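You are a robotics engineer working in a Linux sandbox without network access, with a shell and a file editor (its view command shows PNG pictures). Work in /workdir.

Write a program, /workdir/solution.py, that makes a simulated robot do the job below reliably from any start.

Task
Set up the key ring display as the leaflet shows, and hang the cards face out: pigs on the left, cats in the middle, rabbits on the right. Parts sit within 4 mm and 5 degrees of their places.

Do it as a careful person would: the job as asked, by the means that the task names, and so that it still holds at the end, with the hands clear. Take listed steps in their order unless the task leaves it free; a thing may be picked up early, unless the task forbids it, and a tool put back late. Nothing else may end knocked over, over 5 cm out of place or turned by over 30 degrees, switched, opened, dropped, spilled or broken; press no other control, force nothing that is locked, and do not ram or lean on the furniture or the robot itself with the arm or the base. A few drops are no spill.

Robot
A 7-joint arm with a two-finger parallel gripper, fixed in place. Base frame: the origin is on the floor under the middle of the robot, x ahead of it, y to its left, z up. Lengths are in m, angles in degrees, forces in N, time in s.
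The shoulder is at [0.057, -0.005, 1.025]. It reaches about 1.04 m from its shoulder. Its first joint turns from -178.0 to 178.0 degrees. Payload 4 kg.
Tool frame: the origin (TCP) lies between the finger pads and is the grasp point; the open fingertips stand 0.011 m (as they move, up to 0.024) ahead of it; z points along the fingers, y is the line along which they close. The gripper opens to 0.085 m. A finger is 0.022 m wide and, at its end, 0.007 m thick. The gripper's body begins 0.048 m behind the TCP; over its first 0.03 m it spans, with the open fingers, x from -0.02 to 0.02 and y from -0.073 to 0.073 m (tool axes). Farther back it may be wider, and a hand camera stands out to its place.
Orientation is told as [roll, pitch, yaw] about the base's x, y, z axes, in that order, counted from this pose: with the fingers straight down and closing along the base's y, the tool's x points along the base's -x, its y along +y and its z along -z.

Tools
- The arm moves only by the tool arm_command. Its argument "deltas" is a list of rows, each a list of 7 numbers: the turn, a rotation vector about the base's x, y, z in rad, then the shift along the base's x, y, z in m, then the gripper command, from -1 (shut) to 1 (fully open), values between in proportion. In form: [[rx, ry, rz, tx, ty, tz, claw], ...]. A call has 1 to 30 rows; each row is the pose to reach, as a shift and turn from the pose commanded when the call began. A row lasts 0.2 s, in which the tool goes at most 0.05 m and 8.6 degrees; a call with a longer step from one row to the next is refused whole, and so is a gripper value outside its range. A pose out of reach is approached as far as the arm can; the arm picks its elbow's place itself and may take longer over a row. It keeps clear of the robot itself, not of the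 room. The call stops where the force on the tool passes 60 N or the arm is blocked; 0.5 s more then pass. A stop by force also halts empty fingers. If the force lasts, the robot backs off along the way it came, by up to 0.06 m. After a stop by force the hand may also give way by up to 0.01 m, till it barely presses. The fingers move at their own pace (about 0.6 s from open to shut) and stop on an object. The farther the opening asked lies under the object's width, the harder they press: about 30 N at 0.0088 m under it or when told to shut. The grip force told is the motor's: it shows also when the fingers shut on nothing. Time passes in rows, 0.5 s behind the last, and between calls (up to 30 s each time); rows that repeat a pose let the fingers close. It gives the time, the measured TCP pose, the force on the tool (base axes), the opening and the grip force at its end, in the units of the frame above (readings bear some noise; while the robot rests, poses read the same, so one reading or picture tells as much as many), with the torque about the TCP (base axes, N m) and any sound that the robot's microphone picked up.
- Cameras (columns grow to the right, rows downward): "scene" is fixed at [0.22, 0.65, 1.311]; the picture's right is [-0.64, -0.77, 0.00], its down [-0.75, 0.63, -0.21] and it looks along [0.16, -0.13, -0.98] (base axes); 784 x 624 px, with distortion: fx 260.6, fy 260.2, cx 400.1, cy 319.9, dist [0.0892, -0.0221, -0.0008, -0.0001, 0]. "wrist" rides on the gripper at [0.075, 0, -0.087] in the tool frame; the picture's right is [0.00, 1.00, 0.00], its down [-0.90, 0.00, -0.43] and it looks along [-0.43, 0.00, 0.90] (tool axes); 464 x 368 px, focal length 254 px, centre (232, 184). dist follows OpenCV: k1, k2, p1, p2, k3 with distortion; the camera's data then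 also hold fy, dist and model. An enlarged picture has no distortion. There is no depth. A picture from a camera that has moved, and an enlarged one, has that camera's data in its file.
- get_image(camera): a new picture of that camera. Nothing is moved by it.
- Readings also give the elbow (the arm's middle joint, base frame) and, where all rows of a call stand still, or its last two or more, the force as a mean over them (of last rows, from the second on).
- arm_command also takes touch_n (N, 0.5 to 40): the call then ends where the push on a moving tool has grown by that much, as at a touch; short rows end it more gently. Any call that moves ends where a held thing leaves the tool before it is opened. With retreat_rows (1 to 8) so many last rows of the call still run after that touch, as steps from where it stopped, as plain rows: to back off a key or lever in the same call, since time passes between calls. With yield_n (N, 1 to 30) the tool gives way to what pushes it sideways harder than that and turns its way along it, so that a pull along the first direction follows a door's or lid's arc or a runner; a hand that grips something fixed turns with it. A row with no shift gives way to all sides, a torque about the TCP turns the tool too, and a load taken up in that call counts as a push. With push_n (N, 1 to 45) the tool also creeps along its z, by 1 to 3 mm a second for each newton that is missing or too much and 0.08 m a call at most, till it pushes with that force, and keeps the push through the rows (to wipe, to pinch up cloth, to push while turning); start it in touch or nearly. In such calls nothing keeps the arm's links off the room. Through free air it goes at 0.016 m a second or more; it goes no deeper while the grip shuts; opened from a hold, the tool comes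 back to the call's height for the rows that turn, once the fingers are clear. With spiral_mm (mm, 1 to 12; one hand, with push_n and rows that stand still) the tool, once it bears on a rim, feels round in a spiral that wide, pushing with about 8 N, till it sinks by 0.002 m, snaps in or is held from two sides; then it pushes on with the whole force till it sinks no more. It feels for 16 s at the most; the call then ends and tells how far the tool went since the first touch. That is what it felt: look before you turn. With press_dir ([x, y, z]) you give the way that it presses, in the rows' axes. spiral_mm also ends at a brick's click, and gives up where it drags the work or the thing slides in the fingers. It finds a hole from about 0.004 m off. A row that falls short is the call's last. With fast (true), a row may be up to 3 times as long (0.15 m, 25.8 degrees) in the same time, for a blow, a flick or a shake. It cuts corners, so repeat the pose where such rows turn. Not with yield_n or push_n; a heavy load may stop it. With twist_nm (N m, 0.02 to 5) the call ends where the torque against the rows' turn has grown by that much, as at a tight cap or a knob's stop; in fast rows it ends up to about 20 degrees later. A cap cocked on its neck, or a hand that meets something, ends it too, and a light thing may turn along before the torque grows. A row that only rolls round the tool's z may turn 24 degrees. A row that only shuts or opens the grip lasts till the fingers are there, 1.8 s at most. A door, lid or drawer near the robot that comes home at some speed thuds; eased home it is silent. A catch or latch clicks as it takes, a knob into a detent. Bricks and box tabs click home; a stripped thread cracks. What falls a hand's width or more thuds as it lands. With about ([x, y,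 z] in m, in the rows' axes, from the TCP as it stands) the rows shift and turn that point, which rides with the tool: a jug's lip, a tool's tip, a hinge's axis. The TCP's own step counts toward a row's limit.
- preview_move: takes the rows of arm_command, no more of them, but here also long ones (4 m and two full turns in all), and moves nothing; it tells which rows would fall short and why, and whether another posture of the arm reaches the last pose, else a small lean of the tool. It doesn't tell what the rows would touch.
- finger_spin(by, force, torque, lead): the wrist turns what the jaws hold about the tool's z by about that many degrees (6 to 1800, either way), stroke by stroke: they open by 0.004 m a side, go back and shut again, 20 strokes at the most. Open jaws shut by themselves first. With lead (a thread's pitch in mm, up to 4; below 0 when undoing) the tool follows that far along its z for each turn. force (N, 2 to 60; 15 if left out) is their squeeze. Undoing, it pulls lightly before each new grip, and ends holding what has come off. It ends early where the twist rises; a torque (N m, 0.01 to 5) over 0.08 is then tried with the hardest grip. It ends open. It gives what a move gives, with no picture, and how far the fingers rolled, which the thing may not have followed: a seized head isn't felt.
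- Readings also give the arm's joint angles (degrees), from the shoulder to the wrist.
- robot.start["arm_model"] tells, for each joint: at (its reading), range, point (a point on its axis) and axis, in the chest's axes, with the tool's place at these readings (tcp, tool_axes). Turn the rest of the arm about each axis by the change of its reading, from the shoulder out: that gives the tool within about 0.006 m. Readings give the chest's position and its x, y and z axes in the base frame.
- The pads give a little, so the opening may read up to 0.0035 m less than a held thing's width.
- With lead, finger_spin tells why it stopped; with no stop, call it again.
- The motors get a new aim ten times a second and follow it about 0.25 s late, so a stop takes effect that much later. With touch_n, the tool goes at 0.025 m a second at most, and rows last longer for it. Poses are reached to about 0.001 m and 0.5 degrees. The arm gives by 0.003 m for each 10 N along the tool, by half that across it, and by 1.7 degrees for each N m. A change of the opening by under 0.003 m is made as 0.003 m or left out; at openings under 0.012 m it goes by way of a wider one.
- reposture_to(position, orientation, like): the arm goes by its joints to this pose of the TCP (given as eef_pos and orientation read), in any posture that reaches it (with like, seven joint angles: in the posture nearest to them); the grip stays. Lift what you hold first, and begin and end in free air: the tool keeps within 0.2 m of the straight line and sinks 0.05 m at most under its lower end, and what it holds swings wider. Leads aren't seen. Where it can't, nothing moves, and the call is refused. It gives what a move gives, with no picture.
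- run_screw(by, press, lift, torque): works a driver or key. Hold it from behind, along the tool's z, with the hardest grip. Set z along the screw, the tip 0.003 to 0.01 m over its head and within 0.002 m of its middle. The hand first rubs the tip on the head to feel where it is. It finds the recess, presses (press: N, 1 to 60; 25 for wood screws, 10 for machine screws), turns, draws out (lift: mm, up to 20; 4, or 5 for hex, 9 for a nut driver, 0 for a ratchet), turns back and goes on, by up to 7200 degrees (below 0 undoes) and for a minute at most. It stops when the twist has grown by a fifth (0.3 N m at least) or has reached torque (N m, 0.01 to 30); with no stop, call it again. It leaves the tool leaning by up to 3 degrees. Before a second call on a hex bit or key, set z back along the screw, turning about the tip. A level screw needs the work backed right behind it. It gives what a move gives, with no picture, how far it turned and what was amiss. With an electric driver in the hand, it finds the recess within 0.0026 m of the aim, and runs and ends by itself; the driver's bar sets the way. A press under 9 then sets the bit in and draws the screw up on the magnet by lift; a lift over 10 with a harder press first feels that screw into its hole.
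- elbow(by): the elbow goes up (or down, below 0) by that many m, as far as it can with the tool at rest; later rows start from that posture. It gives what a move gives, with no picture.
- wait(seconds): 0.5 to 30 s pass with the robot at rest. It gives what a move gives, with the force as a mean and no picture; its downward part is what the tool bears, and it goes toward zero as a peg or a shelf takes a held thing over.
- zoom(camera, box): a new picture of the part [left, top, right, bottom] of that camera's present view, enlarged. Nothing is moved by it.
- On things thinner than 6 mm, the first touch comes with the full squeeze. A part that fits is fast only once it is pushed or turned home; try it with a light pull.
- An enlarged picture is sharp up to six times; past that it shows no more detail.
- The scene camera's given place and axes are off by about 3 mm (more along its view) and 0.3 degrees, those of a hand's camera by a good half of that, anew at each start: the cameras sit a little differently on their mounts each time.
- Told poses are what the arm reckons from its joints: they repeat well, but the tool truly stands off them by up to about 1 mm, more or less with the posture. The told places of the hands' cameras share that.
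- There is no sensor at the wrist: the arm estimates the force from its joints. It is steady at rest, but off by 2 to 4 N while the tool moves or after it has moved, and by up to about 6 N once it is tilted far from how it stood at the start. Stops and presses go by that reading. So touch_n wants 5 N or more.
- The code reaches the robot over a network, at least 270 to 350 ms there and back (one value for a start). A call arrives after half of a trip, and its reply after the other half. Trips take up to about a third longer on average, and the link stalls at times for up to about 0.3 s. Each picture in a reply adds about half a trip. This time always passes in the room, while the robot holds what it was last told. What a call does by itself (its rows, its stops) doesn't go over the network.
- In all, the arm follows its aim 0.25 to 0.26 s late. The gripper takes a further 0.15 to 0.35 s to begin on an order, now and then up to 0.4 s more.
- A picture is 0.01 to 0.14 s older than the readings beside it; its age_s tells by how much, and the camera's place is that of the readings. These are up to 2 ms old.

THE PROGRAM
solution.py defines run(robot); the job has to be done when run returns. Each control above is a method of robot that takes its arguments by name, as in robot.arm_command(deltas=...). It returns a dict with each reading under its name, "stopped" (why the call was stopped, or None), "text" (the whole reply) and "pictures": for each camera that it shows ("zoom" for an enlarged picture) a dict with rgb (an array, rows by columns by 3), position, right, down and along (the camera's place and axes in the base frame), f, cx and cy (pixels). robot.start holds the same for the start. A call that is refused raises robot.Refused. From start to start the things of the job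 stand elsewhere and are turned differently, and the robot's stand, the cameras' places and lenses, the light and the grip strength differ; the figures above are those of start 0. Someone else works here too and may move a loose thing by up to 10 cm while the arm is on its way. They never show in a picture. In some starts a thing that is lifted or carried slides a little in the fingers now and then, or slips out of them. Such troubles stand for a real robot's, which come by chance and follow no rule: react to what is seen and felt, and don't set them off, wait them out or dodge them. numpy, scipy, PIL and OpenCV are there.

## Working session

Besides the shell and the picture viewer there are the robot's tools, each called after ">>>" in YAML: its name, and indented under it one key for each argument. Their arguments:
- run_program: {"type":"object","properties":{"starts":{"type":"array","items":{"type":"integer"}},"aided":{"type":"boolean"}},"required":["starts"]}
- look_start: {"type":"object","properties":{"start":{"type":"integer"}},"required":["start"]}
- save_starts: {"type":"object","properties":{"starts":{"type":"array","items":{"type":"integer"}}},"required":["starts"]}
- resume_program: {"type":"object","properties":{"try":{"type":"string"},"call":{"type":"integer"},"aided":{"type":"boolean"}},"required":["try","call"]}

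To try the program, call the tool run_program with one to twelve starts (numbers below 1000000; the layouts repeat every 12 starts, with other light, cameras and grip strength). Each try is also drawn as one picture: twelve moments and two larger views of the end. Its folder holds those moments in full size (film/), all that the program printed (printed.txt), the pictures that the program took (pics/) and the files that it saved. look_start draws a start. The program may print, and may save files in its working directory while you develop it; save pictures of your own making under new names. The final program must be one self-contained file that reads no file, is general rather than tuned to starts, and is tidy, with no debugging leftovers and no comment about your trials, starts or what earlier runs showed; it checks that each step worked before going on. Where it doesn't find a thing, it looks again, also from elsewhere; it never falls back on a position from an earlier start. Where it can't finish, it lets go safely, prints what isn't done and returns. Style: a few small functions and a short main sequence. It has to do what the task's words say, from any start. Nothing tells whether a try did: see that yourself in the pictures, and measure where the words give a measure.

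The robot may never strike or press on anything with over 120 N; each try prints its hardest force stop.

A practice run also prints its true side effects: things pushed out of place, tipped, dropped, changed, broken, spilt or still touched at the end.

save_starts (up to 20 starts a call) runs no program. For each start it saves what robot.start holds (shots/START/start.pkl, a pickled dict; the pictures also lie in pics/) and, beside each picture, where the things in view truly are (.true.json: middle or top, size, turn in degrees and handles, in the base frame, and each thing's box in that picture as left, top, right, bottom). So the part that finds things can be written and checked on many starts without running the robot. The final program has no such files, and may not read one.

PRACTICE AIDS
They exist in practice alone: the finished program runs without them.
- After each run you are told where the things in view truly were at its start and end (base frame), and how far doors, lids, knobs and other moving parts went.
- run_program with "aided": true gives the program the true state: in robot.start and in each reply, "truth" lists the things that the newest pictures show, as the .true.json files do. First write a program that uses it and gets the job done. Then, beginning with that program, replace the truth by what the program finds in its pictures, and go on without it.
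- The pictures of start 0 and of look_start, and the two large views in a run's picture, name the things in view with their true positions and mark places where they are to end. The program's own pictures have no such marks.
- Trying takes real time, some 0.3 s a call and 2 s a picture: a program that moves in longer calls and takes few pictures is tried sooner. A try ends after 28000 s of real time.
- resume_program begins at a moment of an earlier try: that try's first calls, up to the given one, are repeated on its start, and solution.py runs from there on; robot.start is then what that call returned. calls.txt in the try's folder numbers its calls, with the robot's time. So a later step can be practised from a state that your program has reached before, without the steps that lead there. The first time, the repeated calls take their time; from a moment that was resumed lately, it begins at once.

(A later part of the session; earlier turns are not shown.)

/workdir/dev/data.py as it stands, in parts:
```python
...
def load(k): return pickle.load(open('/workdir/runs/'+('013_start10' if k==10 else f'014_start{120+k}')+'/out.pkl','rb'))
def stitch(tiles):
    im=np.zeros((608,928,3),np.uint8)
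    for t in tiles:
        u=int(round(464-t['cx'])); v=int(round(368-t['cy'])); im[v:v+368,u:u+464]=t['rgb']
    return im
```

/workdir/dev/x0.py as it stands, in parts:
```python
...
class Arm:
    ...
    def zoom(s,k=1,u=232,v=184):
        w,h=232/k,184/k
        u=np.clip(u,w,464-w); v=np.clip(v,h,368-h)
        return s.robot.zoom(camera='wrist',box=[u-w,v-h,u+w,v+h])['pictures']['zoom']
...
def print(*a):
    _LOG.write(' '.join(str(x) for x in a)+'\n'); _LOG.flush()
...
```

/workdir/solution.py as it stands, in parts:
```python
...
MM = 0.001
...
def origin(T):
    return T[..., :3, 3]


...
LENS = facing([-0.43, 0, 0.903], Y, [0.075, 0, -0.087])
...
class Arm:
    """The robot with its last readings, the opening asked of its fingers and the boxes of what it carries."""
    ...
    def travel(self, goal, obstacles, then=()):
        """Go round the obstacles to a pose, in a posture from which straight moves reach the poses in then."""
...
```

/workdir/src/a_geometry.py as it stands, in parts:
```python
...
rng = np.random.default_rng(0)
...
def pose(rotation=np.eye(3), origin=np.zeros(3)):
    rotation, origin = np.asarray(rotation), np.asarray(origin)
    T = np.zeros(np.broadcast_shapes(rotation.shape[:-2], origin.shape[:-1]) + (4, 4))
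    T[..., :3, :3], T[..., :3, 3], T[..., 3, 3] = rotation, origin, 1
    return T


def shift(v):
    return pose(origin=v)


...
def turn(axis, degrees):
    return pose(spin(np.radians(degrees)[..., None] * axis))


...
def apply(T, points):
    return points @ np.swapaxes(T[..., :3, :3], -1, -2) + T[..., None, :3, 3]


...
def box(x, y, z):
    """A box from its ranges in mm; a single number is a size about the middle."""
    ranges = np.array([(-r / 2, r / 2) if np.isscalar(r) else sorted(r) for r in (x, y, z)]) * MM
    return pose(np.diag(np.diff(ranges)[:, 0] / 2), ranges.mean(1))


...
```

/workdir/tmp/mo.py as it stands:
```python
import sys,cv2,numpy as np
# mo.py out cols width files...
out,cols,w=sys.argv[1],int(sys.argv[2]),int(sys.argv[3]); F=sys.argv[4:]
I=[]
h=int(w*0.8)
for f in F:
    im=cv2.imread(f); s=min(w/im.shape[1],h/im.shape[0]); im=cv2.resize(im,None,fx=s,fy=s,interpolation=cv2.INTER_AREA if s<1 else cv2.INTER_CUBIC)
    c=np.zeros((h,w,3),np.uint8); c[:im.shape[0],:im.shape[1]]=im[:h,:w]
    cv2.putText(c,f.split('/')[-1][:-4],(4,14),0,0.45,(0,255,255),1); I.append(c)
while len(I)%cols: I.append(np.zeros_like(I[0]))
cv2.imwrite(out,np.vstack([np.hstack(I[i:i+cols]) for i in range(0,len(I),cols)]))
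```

View /workdir/tmp/a.png

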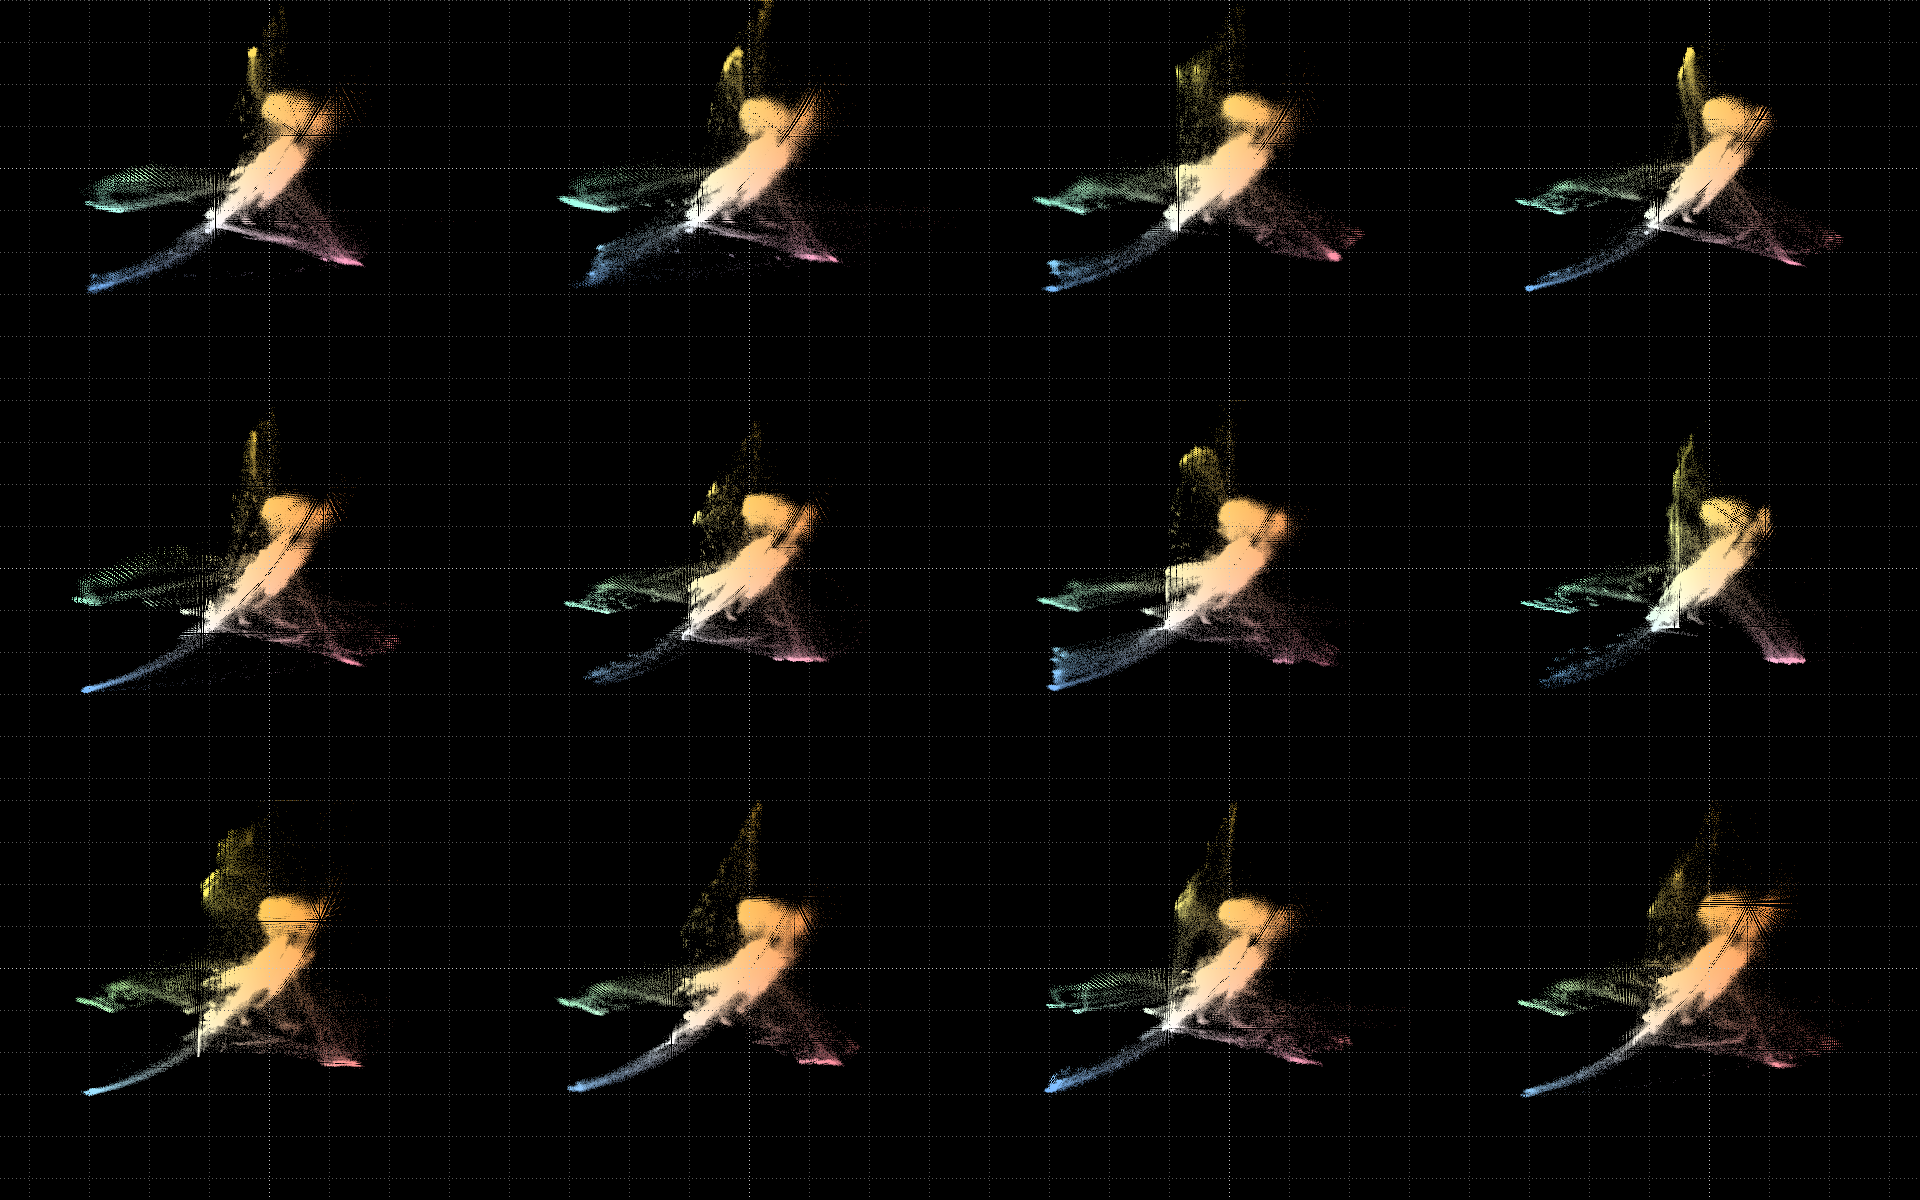

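```bash
cd /workdir && cat > tmp/c.py <<'EOF'
import sys,cv2,numpy as np
sys.path.insert(0,'dev'); from data import *
exec(open('src/a_geometry.py').read())
S={}
ims=[]
for k in range(12):
    o=load(k); V=[]
    for tiles,r in o['survey']:
        im=stitch(tiles); l=np.log(cv2.GaussianBlur(im,(0,0),0.8).astype(np.float32)+6); t=tiles[0]
        V.append((np.stack([l[...,0]-l[...,1],l[...,2]-l[...,1],l[...,:2].mean(-1)],-1),pose(np.stack([t['right'],t['down'],t['along']],1),t['position'])))
    m=np.median(np.concatenate([v[0][:450].reshape(-1,3) for v in V]),0)
    F=shift(o['O'])@turn(Z,o['yaw'])
    def T(n,i=0): t=[t for t in o['truth'] if t['name']==n][i]; return shift(np.array(t['centre']))@turn(Z,t['yaw'])
    def rnd(b): return apply(b,rng.uniform(-1,1,(300,3)))
    P={'plinth':(1,rnd(T('display plinth')@box(170,100,(15,15)))),'post':(2,rnd(F@box((-380,-200),(-50,-52),(30,30)))),'groove':(2,rnd(F@box((-380,-230),(-60,-64),(22,22)))),
       'paneltop':(2,rnd(T('peg panel')@box(190,8,(42,42)))),'panelface':(2,rnd(T('peg panel')@box(190,(-7.5,-7.5),(-10,20)))),'block':(0,rnd(F@box((205,375),(-85,-92),(20,20)))),
       'peg':(1,rnd(T('dark wooden peg',2)@box(2,2,(0,20)))),'table':(2,rnd(F@box((-560,-460),(-100,200),(-9,-9)))),'board':(2,rnd(F@box((-400,-200),(-35,-20),(0,0))))}
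    for n,(i,p) in P.items():
        c,C=V[i]; q=apply(inv(C),p); u=(q[:,:2]/q[:,2:]*508+[464,368]).astype(int); ok=(u[:,0]>0)&(u[:,0]<928)&(u[:,1]>0)&(u[:,1]<450)
        f=c[u[ok,1],u[ok,0]]-m-[-0.19,0.28,0]
        S.setdefault(n,[]).append(np.percentile(np.stack([np.degrees(np.arctan2(f[:,1],f[:,0])),np.hypot(f[:,0],f[:,1]),f[:,2]],1),[10,50,90],axis=0) if ok.any() else np.full((3,3),np.nan))
    if k in (4,7,8):
        f=V[1][0]-m-[-0.19,0.28,0]; h=np.degrees(np.arctan2(f[...,1],f[...,0]))
        ims.append(np.hstack([cv2.applyColorMap(np.clip((h+90)/70*255,0,255).astype(np.uint8),cv2.COLORMAP_JET),cv2.applyColorMap(np.clip((f[...,2]+1)/2*255,0,255).astype(np.uint8),cv2.COLORMAP_JET)])[:520])
np.set_printoptions(linewidth=200,suppress=True)
for n,a in S.items():
    a=np.array(a); print(n,'hue',np.round(a[:,1,0]),np.round(np.nanmean(a[:,2,0]-a[:,0,0])),'sat',np.round([np.nanmin(a[:,0,1]),np.nanmax(a[:,2,1])],2),'L',np.round([np.nanmin(a[:,0,2]),np.nanmedian(a[:,1,2]),np.nanmax(a[:,2,2])],2))
cv2.imwrite('tmp/a.png',cv2.resize(np.vstack(ims),None,fx=0.75,fy=0.75,interpolation=cv2.INTER_AREA))
EOF
python3 tmp/c.py
```

```text
plinth hue [-44. -46. -45. -47. -46. -45. -47. -46. -47. -45. -45. -43.] 7.0 sat [0.24 0.39] L [0.05 0.2  0.42]
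post hue [-45. -44. -47. -45. -46. -45. -46. -44. -46. -45. -47. -46.] 7.0 sat [0.25 0.42] L [-0.5   0.06  0.31]
groove hue [-39. -39. -42. -38. -40. -41. -42. -41. -40. -39. -42. -38.] 6.0 sat [0.22 0.35] L [-0.48 -0.19  0.12]
paneltop hue [-62. -69. -65. -67. -64. -73. -71. -68. -67. -72. -68. -73.] 16.0 sat [0.14 0.39] L [0.02 0.43 0.57]
panelface hue [-59. -58. -60. -60. -60. -59. -59. -58. -61. -59. -61. -60.] 3.0 sat [0.37 0.49] L [-0.45 -0.24 -0.03]
block hue [-63. -69. -67. -64. -64. -78. -66. -65. -79. -84. -68. -78.] 5.0 sat [0.2 0.3] L [0.32 0.45 0.6 ]
peg hue [-52. -45. -46. -49. -45. -43. -49. -45. -47. -47. -41. -59.] 12.0 sat [0.26 0.54] L [-0.86 -0.73  0.19]
table hue [-62. -61. -62. -61. -61. -61. -61. -61. -61. -62. -61. -62.] 3.0 sat [0.39 0.44] L [-0.1   0.04  0.2 ]
board hue [-53. -51. -53. -53. -54. -52. -52. -52. -54. -52. -53. -52.] 7.0 sat [0.2  0.32] L [-0.86 -0.24 -0.06]
```

View /workdir/tmp/a.png

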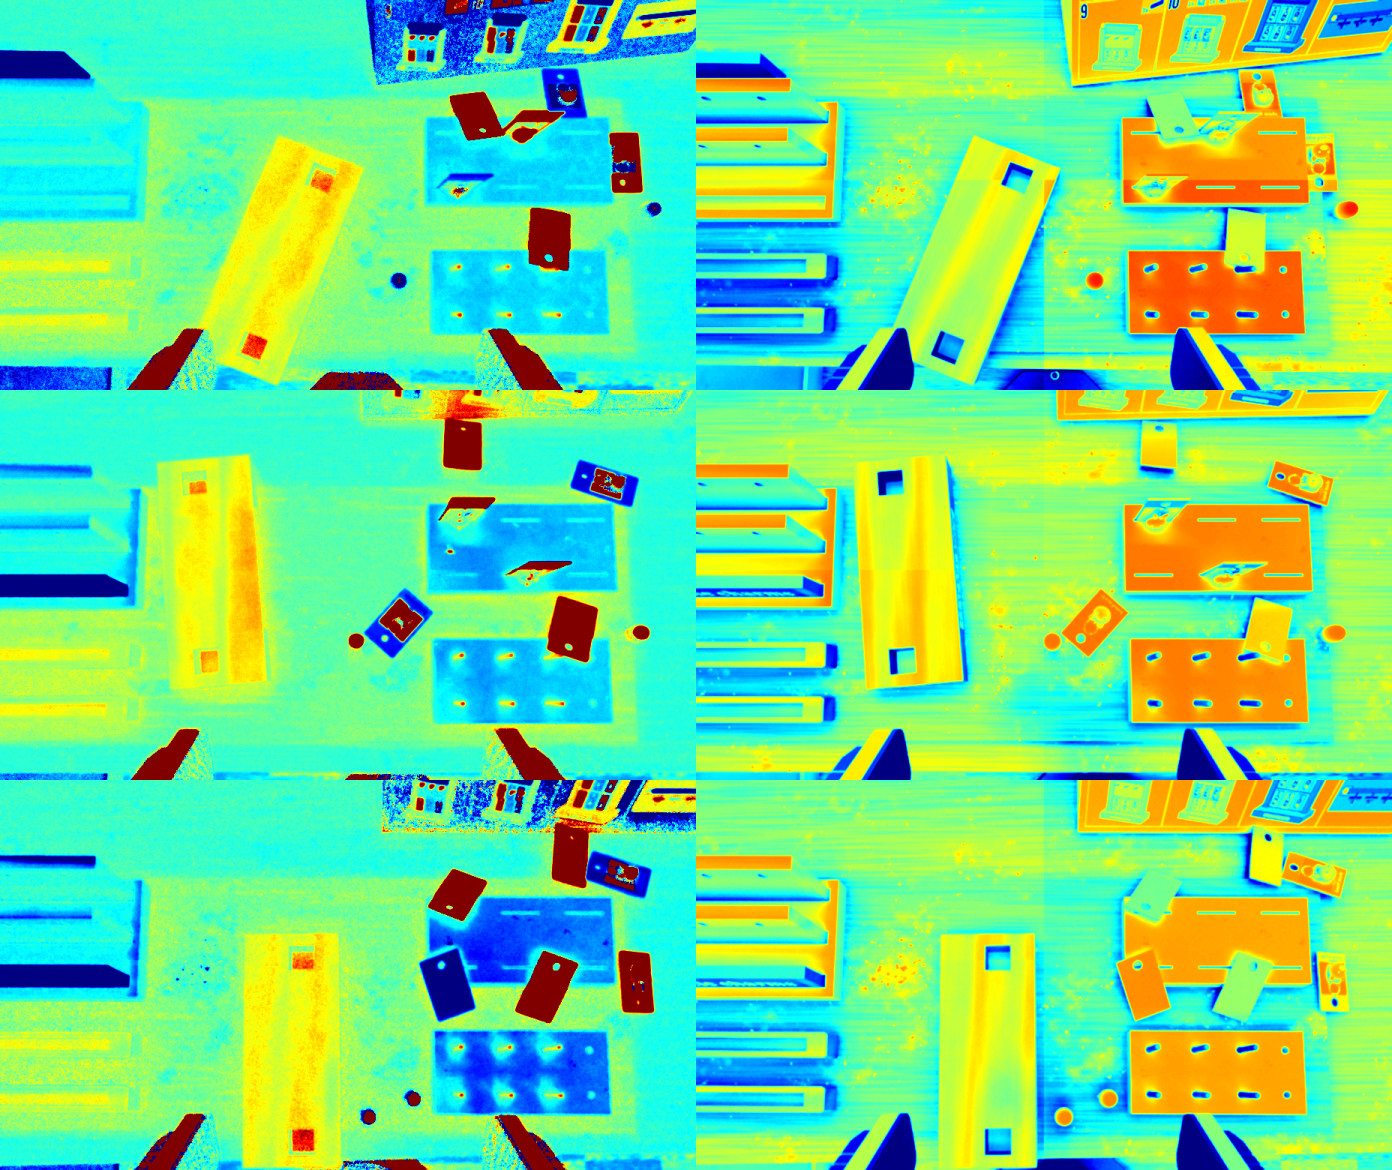

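```bash
cd /workdir
cat > dev/close.py <<'EOF'
import pickle,traceback,time
def run(robot):
  try:
    arm=Arm(robot); T=robot.start['truth']
    L=open('log.txt','w')
    def hd(a): return turn(Z,a)[:3,0]
    def down(az,t): return turn(Z,az)@turn(Y,-t)@turn(X,180)
    P=[t for t in T if t['name']=='peg panel']; yaw=P[0]['yaw']; A,B=hd(yaw),hd(yaw+90)
    far=max((np.array(t['centre']) for t in P),key=lambda c:c@B)
    O=far+0.2956*A-0.1285*B; O[2]=0.749
    F=shift(O)@turn(Z,yaw)
    obst=np.array([F@box(2000,(-230,600),(-200,0)),F@box(900,400,(0,35)),F@box((-410,-180),(-10,150),(0,90)),F@box((180,420),(-130,150),(0,85)),F@box((120,700),(230,400),(0,330))])
    out={'O':O,'yaw':yaw,'truth':T,'pics':{},'things':{}}
    def look(name,p,az,tilt,dist,half):
        c=apply(F,np.array([p])*MM)[0]
        R=down(yaw+90+az,tilt)
        try: arm.travel(shift(c-origin(R@LENS@turn(X,8)@shift(Z*dist)))@R,obst)
        except Trouble as e: print(name,e); return
        h=int(max(half*MM/dist*254,39)); k=int(h*368/464); v=max(148,k)
        r=robot.zoom(camera='wrist',box=[232-h,v-k,232+h,v+k]); out['pics'][name]=r['pictures']['zoom']; out['pics'][name]['tool']=arm.tool
        for t in robot.get_image(camera='wrist').get('truth',[]): out['things'][t['name']]=t
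    look('socket',(110,70,30),0,10,0.2,35); look('socket2',(110,70,30),40,45,0.2,35); look('plinth',(0,57,30),0,50,0.3,160)
    look('posttop',(-400,-127,15),-75,45,0.2,35); look('posttop2',(-400,-127,15),-30,25,0.2,35); look('postfoot',(-190,-127,15),0,25,0.2,35);look('postfoot2',(-190,-127,15),80,50,0.2,35)
    look('posts',(-290,-95,30),0,30,0.25,130)
    look('rack',(-295,70,40),0,45,0.3,150); look('rack2',(-295,70,40),50,50,0.3,150); look('hole',(-238,66,78),0,75,0.22,30); look('hole2',(-238,66,78),30,60,0.2,30)
    look('header',(-215,18,45),20,70,0.2,50); look('header2',(-215,18,45),70,50,0.2,50)
    look('cards',(295,75,20),0,30,0.3,135); look('card',(295,105,45),0,70,0.22,50); look('card2',(295,105,45),-60,55,0.2,50); look('slot',(365,105,20),0,30,0.2,40)
    look('pegs',(290,-89,20),0,25,0.28,130); look('pegs2',(230,-62,35),-80,55,0.2,40); look('leaflet',(380,260,100),0,70,0.45,330)
    fin=out['things']['white clay finial']; p=apply(inv(F),np.array([fin['centre']]))[0]/MM
    look('finial',p,-60,55,0.19,25)
    pickle.dump(out,open('out.pkl','wb'))
    for n,t in out['things'].items():
        if 'card' not in n or 'block' in n: print(n,np.round(apply(inv(F),np.array([t['centre']]))[0]/MM,1),t['size'],t['yaw'],t['foot_top_z'])
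  except Exception as e: print(traceback.format_exc()[-600:])
EOF
cat src/a_* src/b_* src/c_* dev/close.py > solution.py
```

```text
(no output)
```

>>> run_program:
  starts: [2]
  aided: true

```text
start 2: the program ran to its end; ended at 146 s after 75 calls; force stops 0; side effects: none; picture: runs/015_start2/film.png
truly, at the start (base frame, m): display plinth middle [0.329, 0.518, 0.764], turned -45.0 degrees; grooved post middle [-0.006, 0.593, 0.764], turned 37.0 degrees; grooved post middle [0.04, 0.639, 0.764], turned 37.0 degrees; peg panel middle [0.171, 0.777, 0.797], turned -45.0 degrees; dark wooden peg middle [0.392, 0.286, 0.78], turned -45.0 degrees; pig key ring card middle [0.569, 0.34, 0.792], turned -45.0 degrees; dark wooden peg middle [0.431, 0.247, 0.78], turned -45.0 degrees; cat key ring card middle [0.702, 0.295, 0.756], turned -131.0 degrees; dark wooden peg middle [0.47, 0.208, 0.78], turned -45.0 degrees; rabbit key ring card middle [0.512, 0.397, 0.792], turned -45.0 degrees; peg panel middle [0.132, 0.738, 0.797], turned -45.0 degrees; dark wooden peg middle [0.354, 0.248, 0.78], turned -45.0 degrees; pig key ring card middle [0.594, 0.196, 0.786], turned 118.0 degrees; dark wooden peg middle [0.393, 0.209, 0.78], turned -45.0 degrees; cat key ring card middle [0.463, 0.347, 0.792], turned -45.0 degrees; dark wooden peg middle [0.432, 0.17, 0.78], turned -45.0 degrees
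truly, at the end (base frame, m): display plinth middle [0.329, 0.517, 0.764], turned -45.0 degrees; grooved post middle [-0.006, 0.593, 0.764], turned 37.0 degrees; grooved post middle [0.04, 0.639, 0.764], turned 37.0 degrees; peg panel middle [0.171, 0.777, 0.797], turned -45.0 degrees; dark wooden peg middle [0.392, 0.286, 0.78], turned -45.0 degrees; pig key ring card middle [0.566, 0.34, 0.792], turned -44.0 degrees; dark wooden peg middle [0.431, 0.247, 0.78], turned -45.0 degrees; cat key ring card middle [0.702, 0.295, 0.756], turned -131.0 degrees; dark wooden peg middle [0.47, 0.208, 0.78], turned -45.0 degrees; rabbit key ring card middle [0.508, 0.395, 0.792], turned -44.0 degrees; peg panel middle [0.132, 0.738, 0.797], turned -45.0 degrees; dark wooden peg middle [0.354, 0.247, 0.78], turned -45.0 degrees; pig key ring card middle [0.594, 0.195, 0.786], turned 119.0 degrees; dark wooden peg middle [0.393, 0.209, 0.78], turned -45.0 degrees; cat key ring card middle [0.459, 0.344, 0.792], turned -44.0 degrees; dark wooden peg middle [0.432, 0.17, 0.78], turned -45.0 degrees
posttop the arm found no way
card the arm found no way
Traceback (most recent call last):
  File "solution.py", line 366, in run
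    fin=out['things']['white clay finial']; p=apply(inv(F),np.array([fin['centre']]))[0]/MM
        ~~~~~~~~~~~~~^^^^^^^^^^^^^^^^^^^^^
KeyError: 'white clay finial'
```

```bash
cd /workdir && ls runs/015_start2/pics | head -12; cat runs/015_start2/pics/$(ls runs/015_start2/pics | grep zoom.json | head -1); python3 tmp/mo.py tmp/a.png 5 390 runs/015_start2/pics/*_zoom.png
```

```text
000_scene.json
000_scene.png
000_wrist.json
000_wrist.png
003_zoom.json
003_zoom.png
004_wrist.json
004_wrist.png
008_zoom.json
008_zoom.png
009_wrist.json
009_wrist.png
{"position": [0.435, 0.4679, 0.9767], "right": [0.7056, -0.7087, -0.0008], "down": [-0.6818, -0.6791, 0.2723], "along": [-0.1935, -0.1916, -0.9622], "f": 1339.5, "cx": 232.0, "cy": 373.8, "age_s": 0.022}
```

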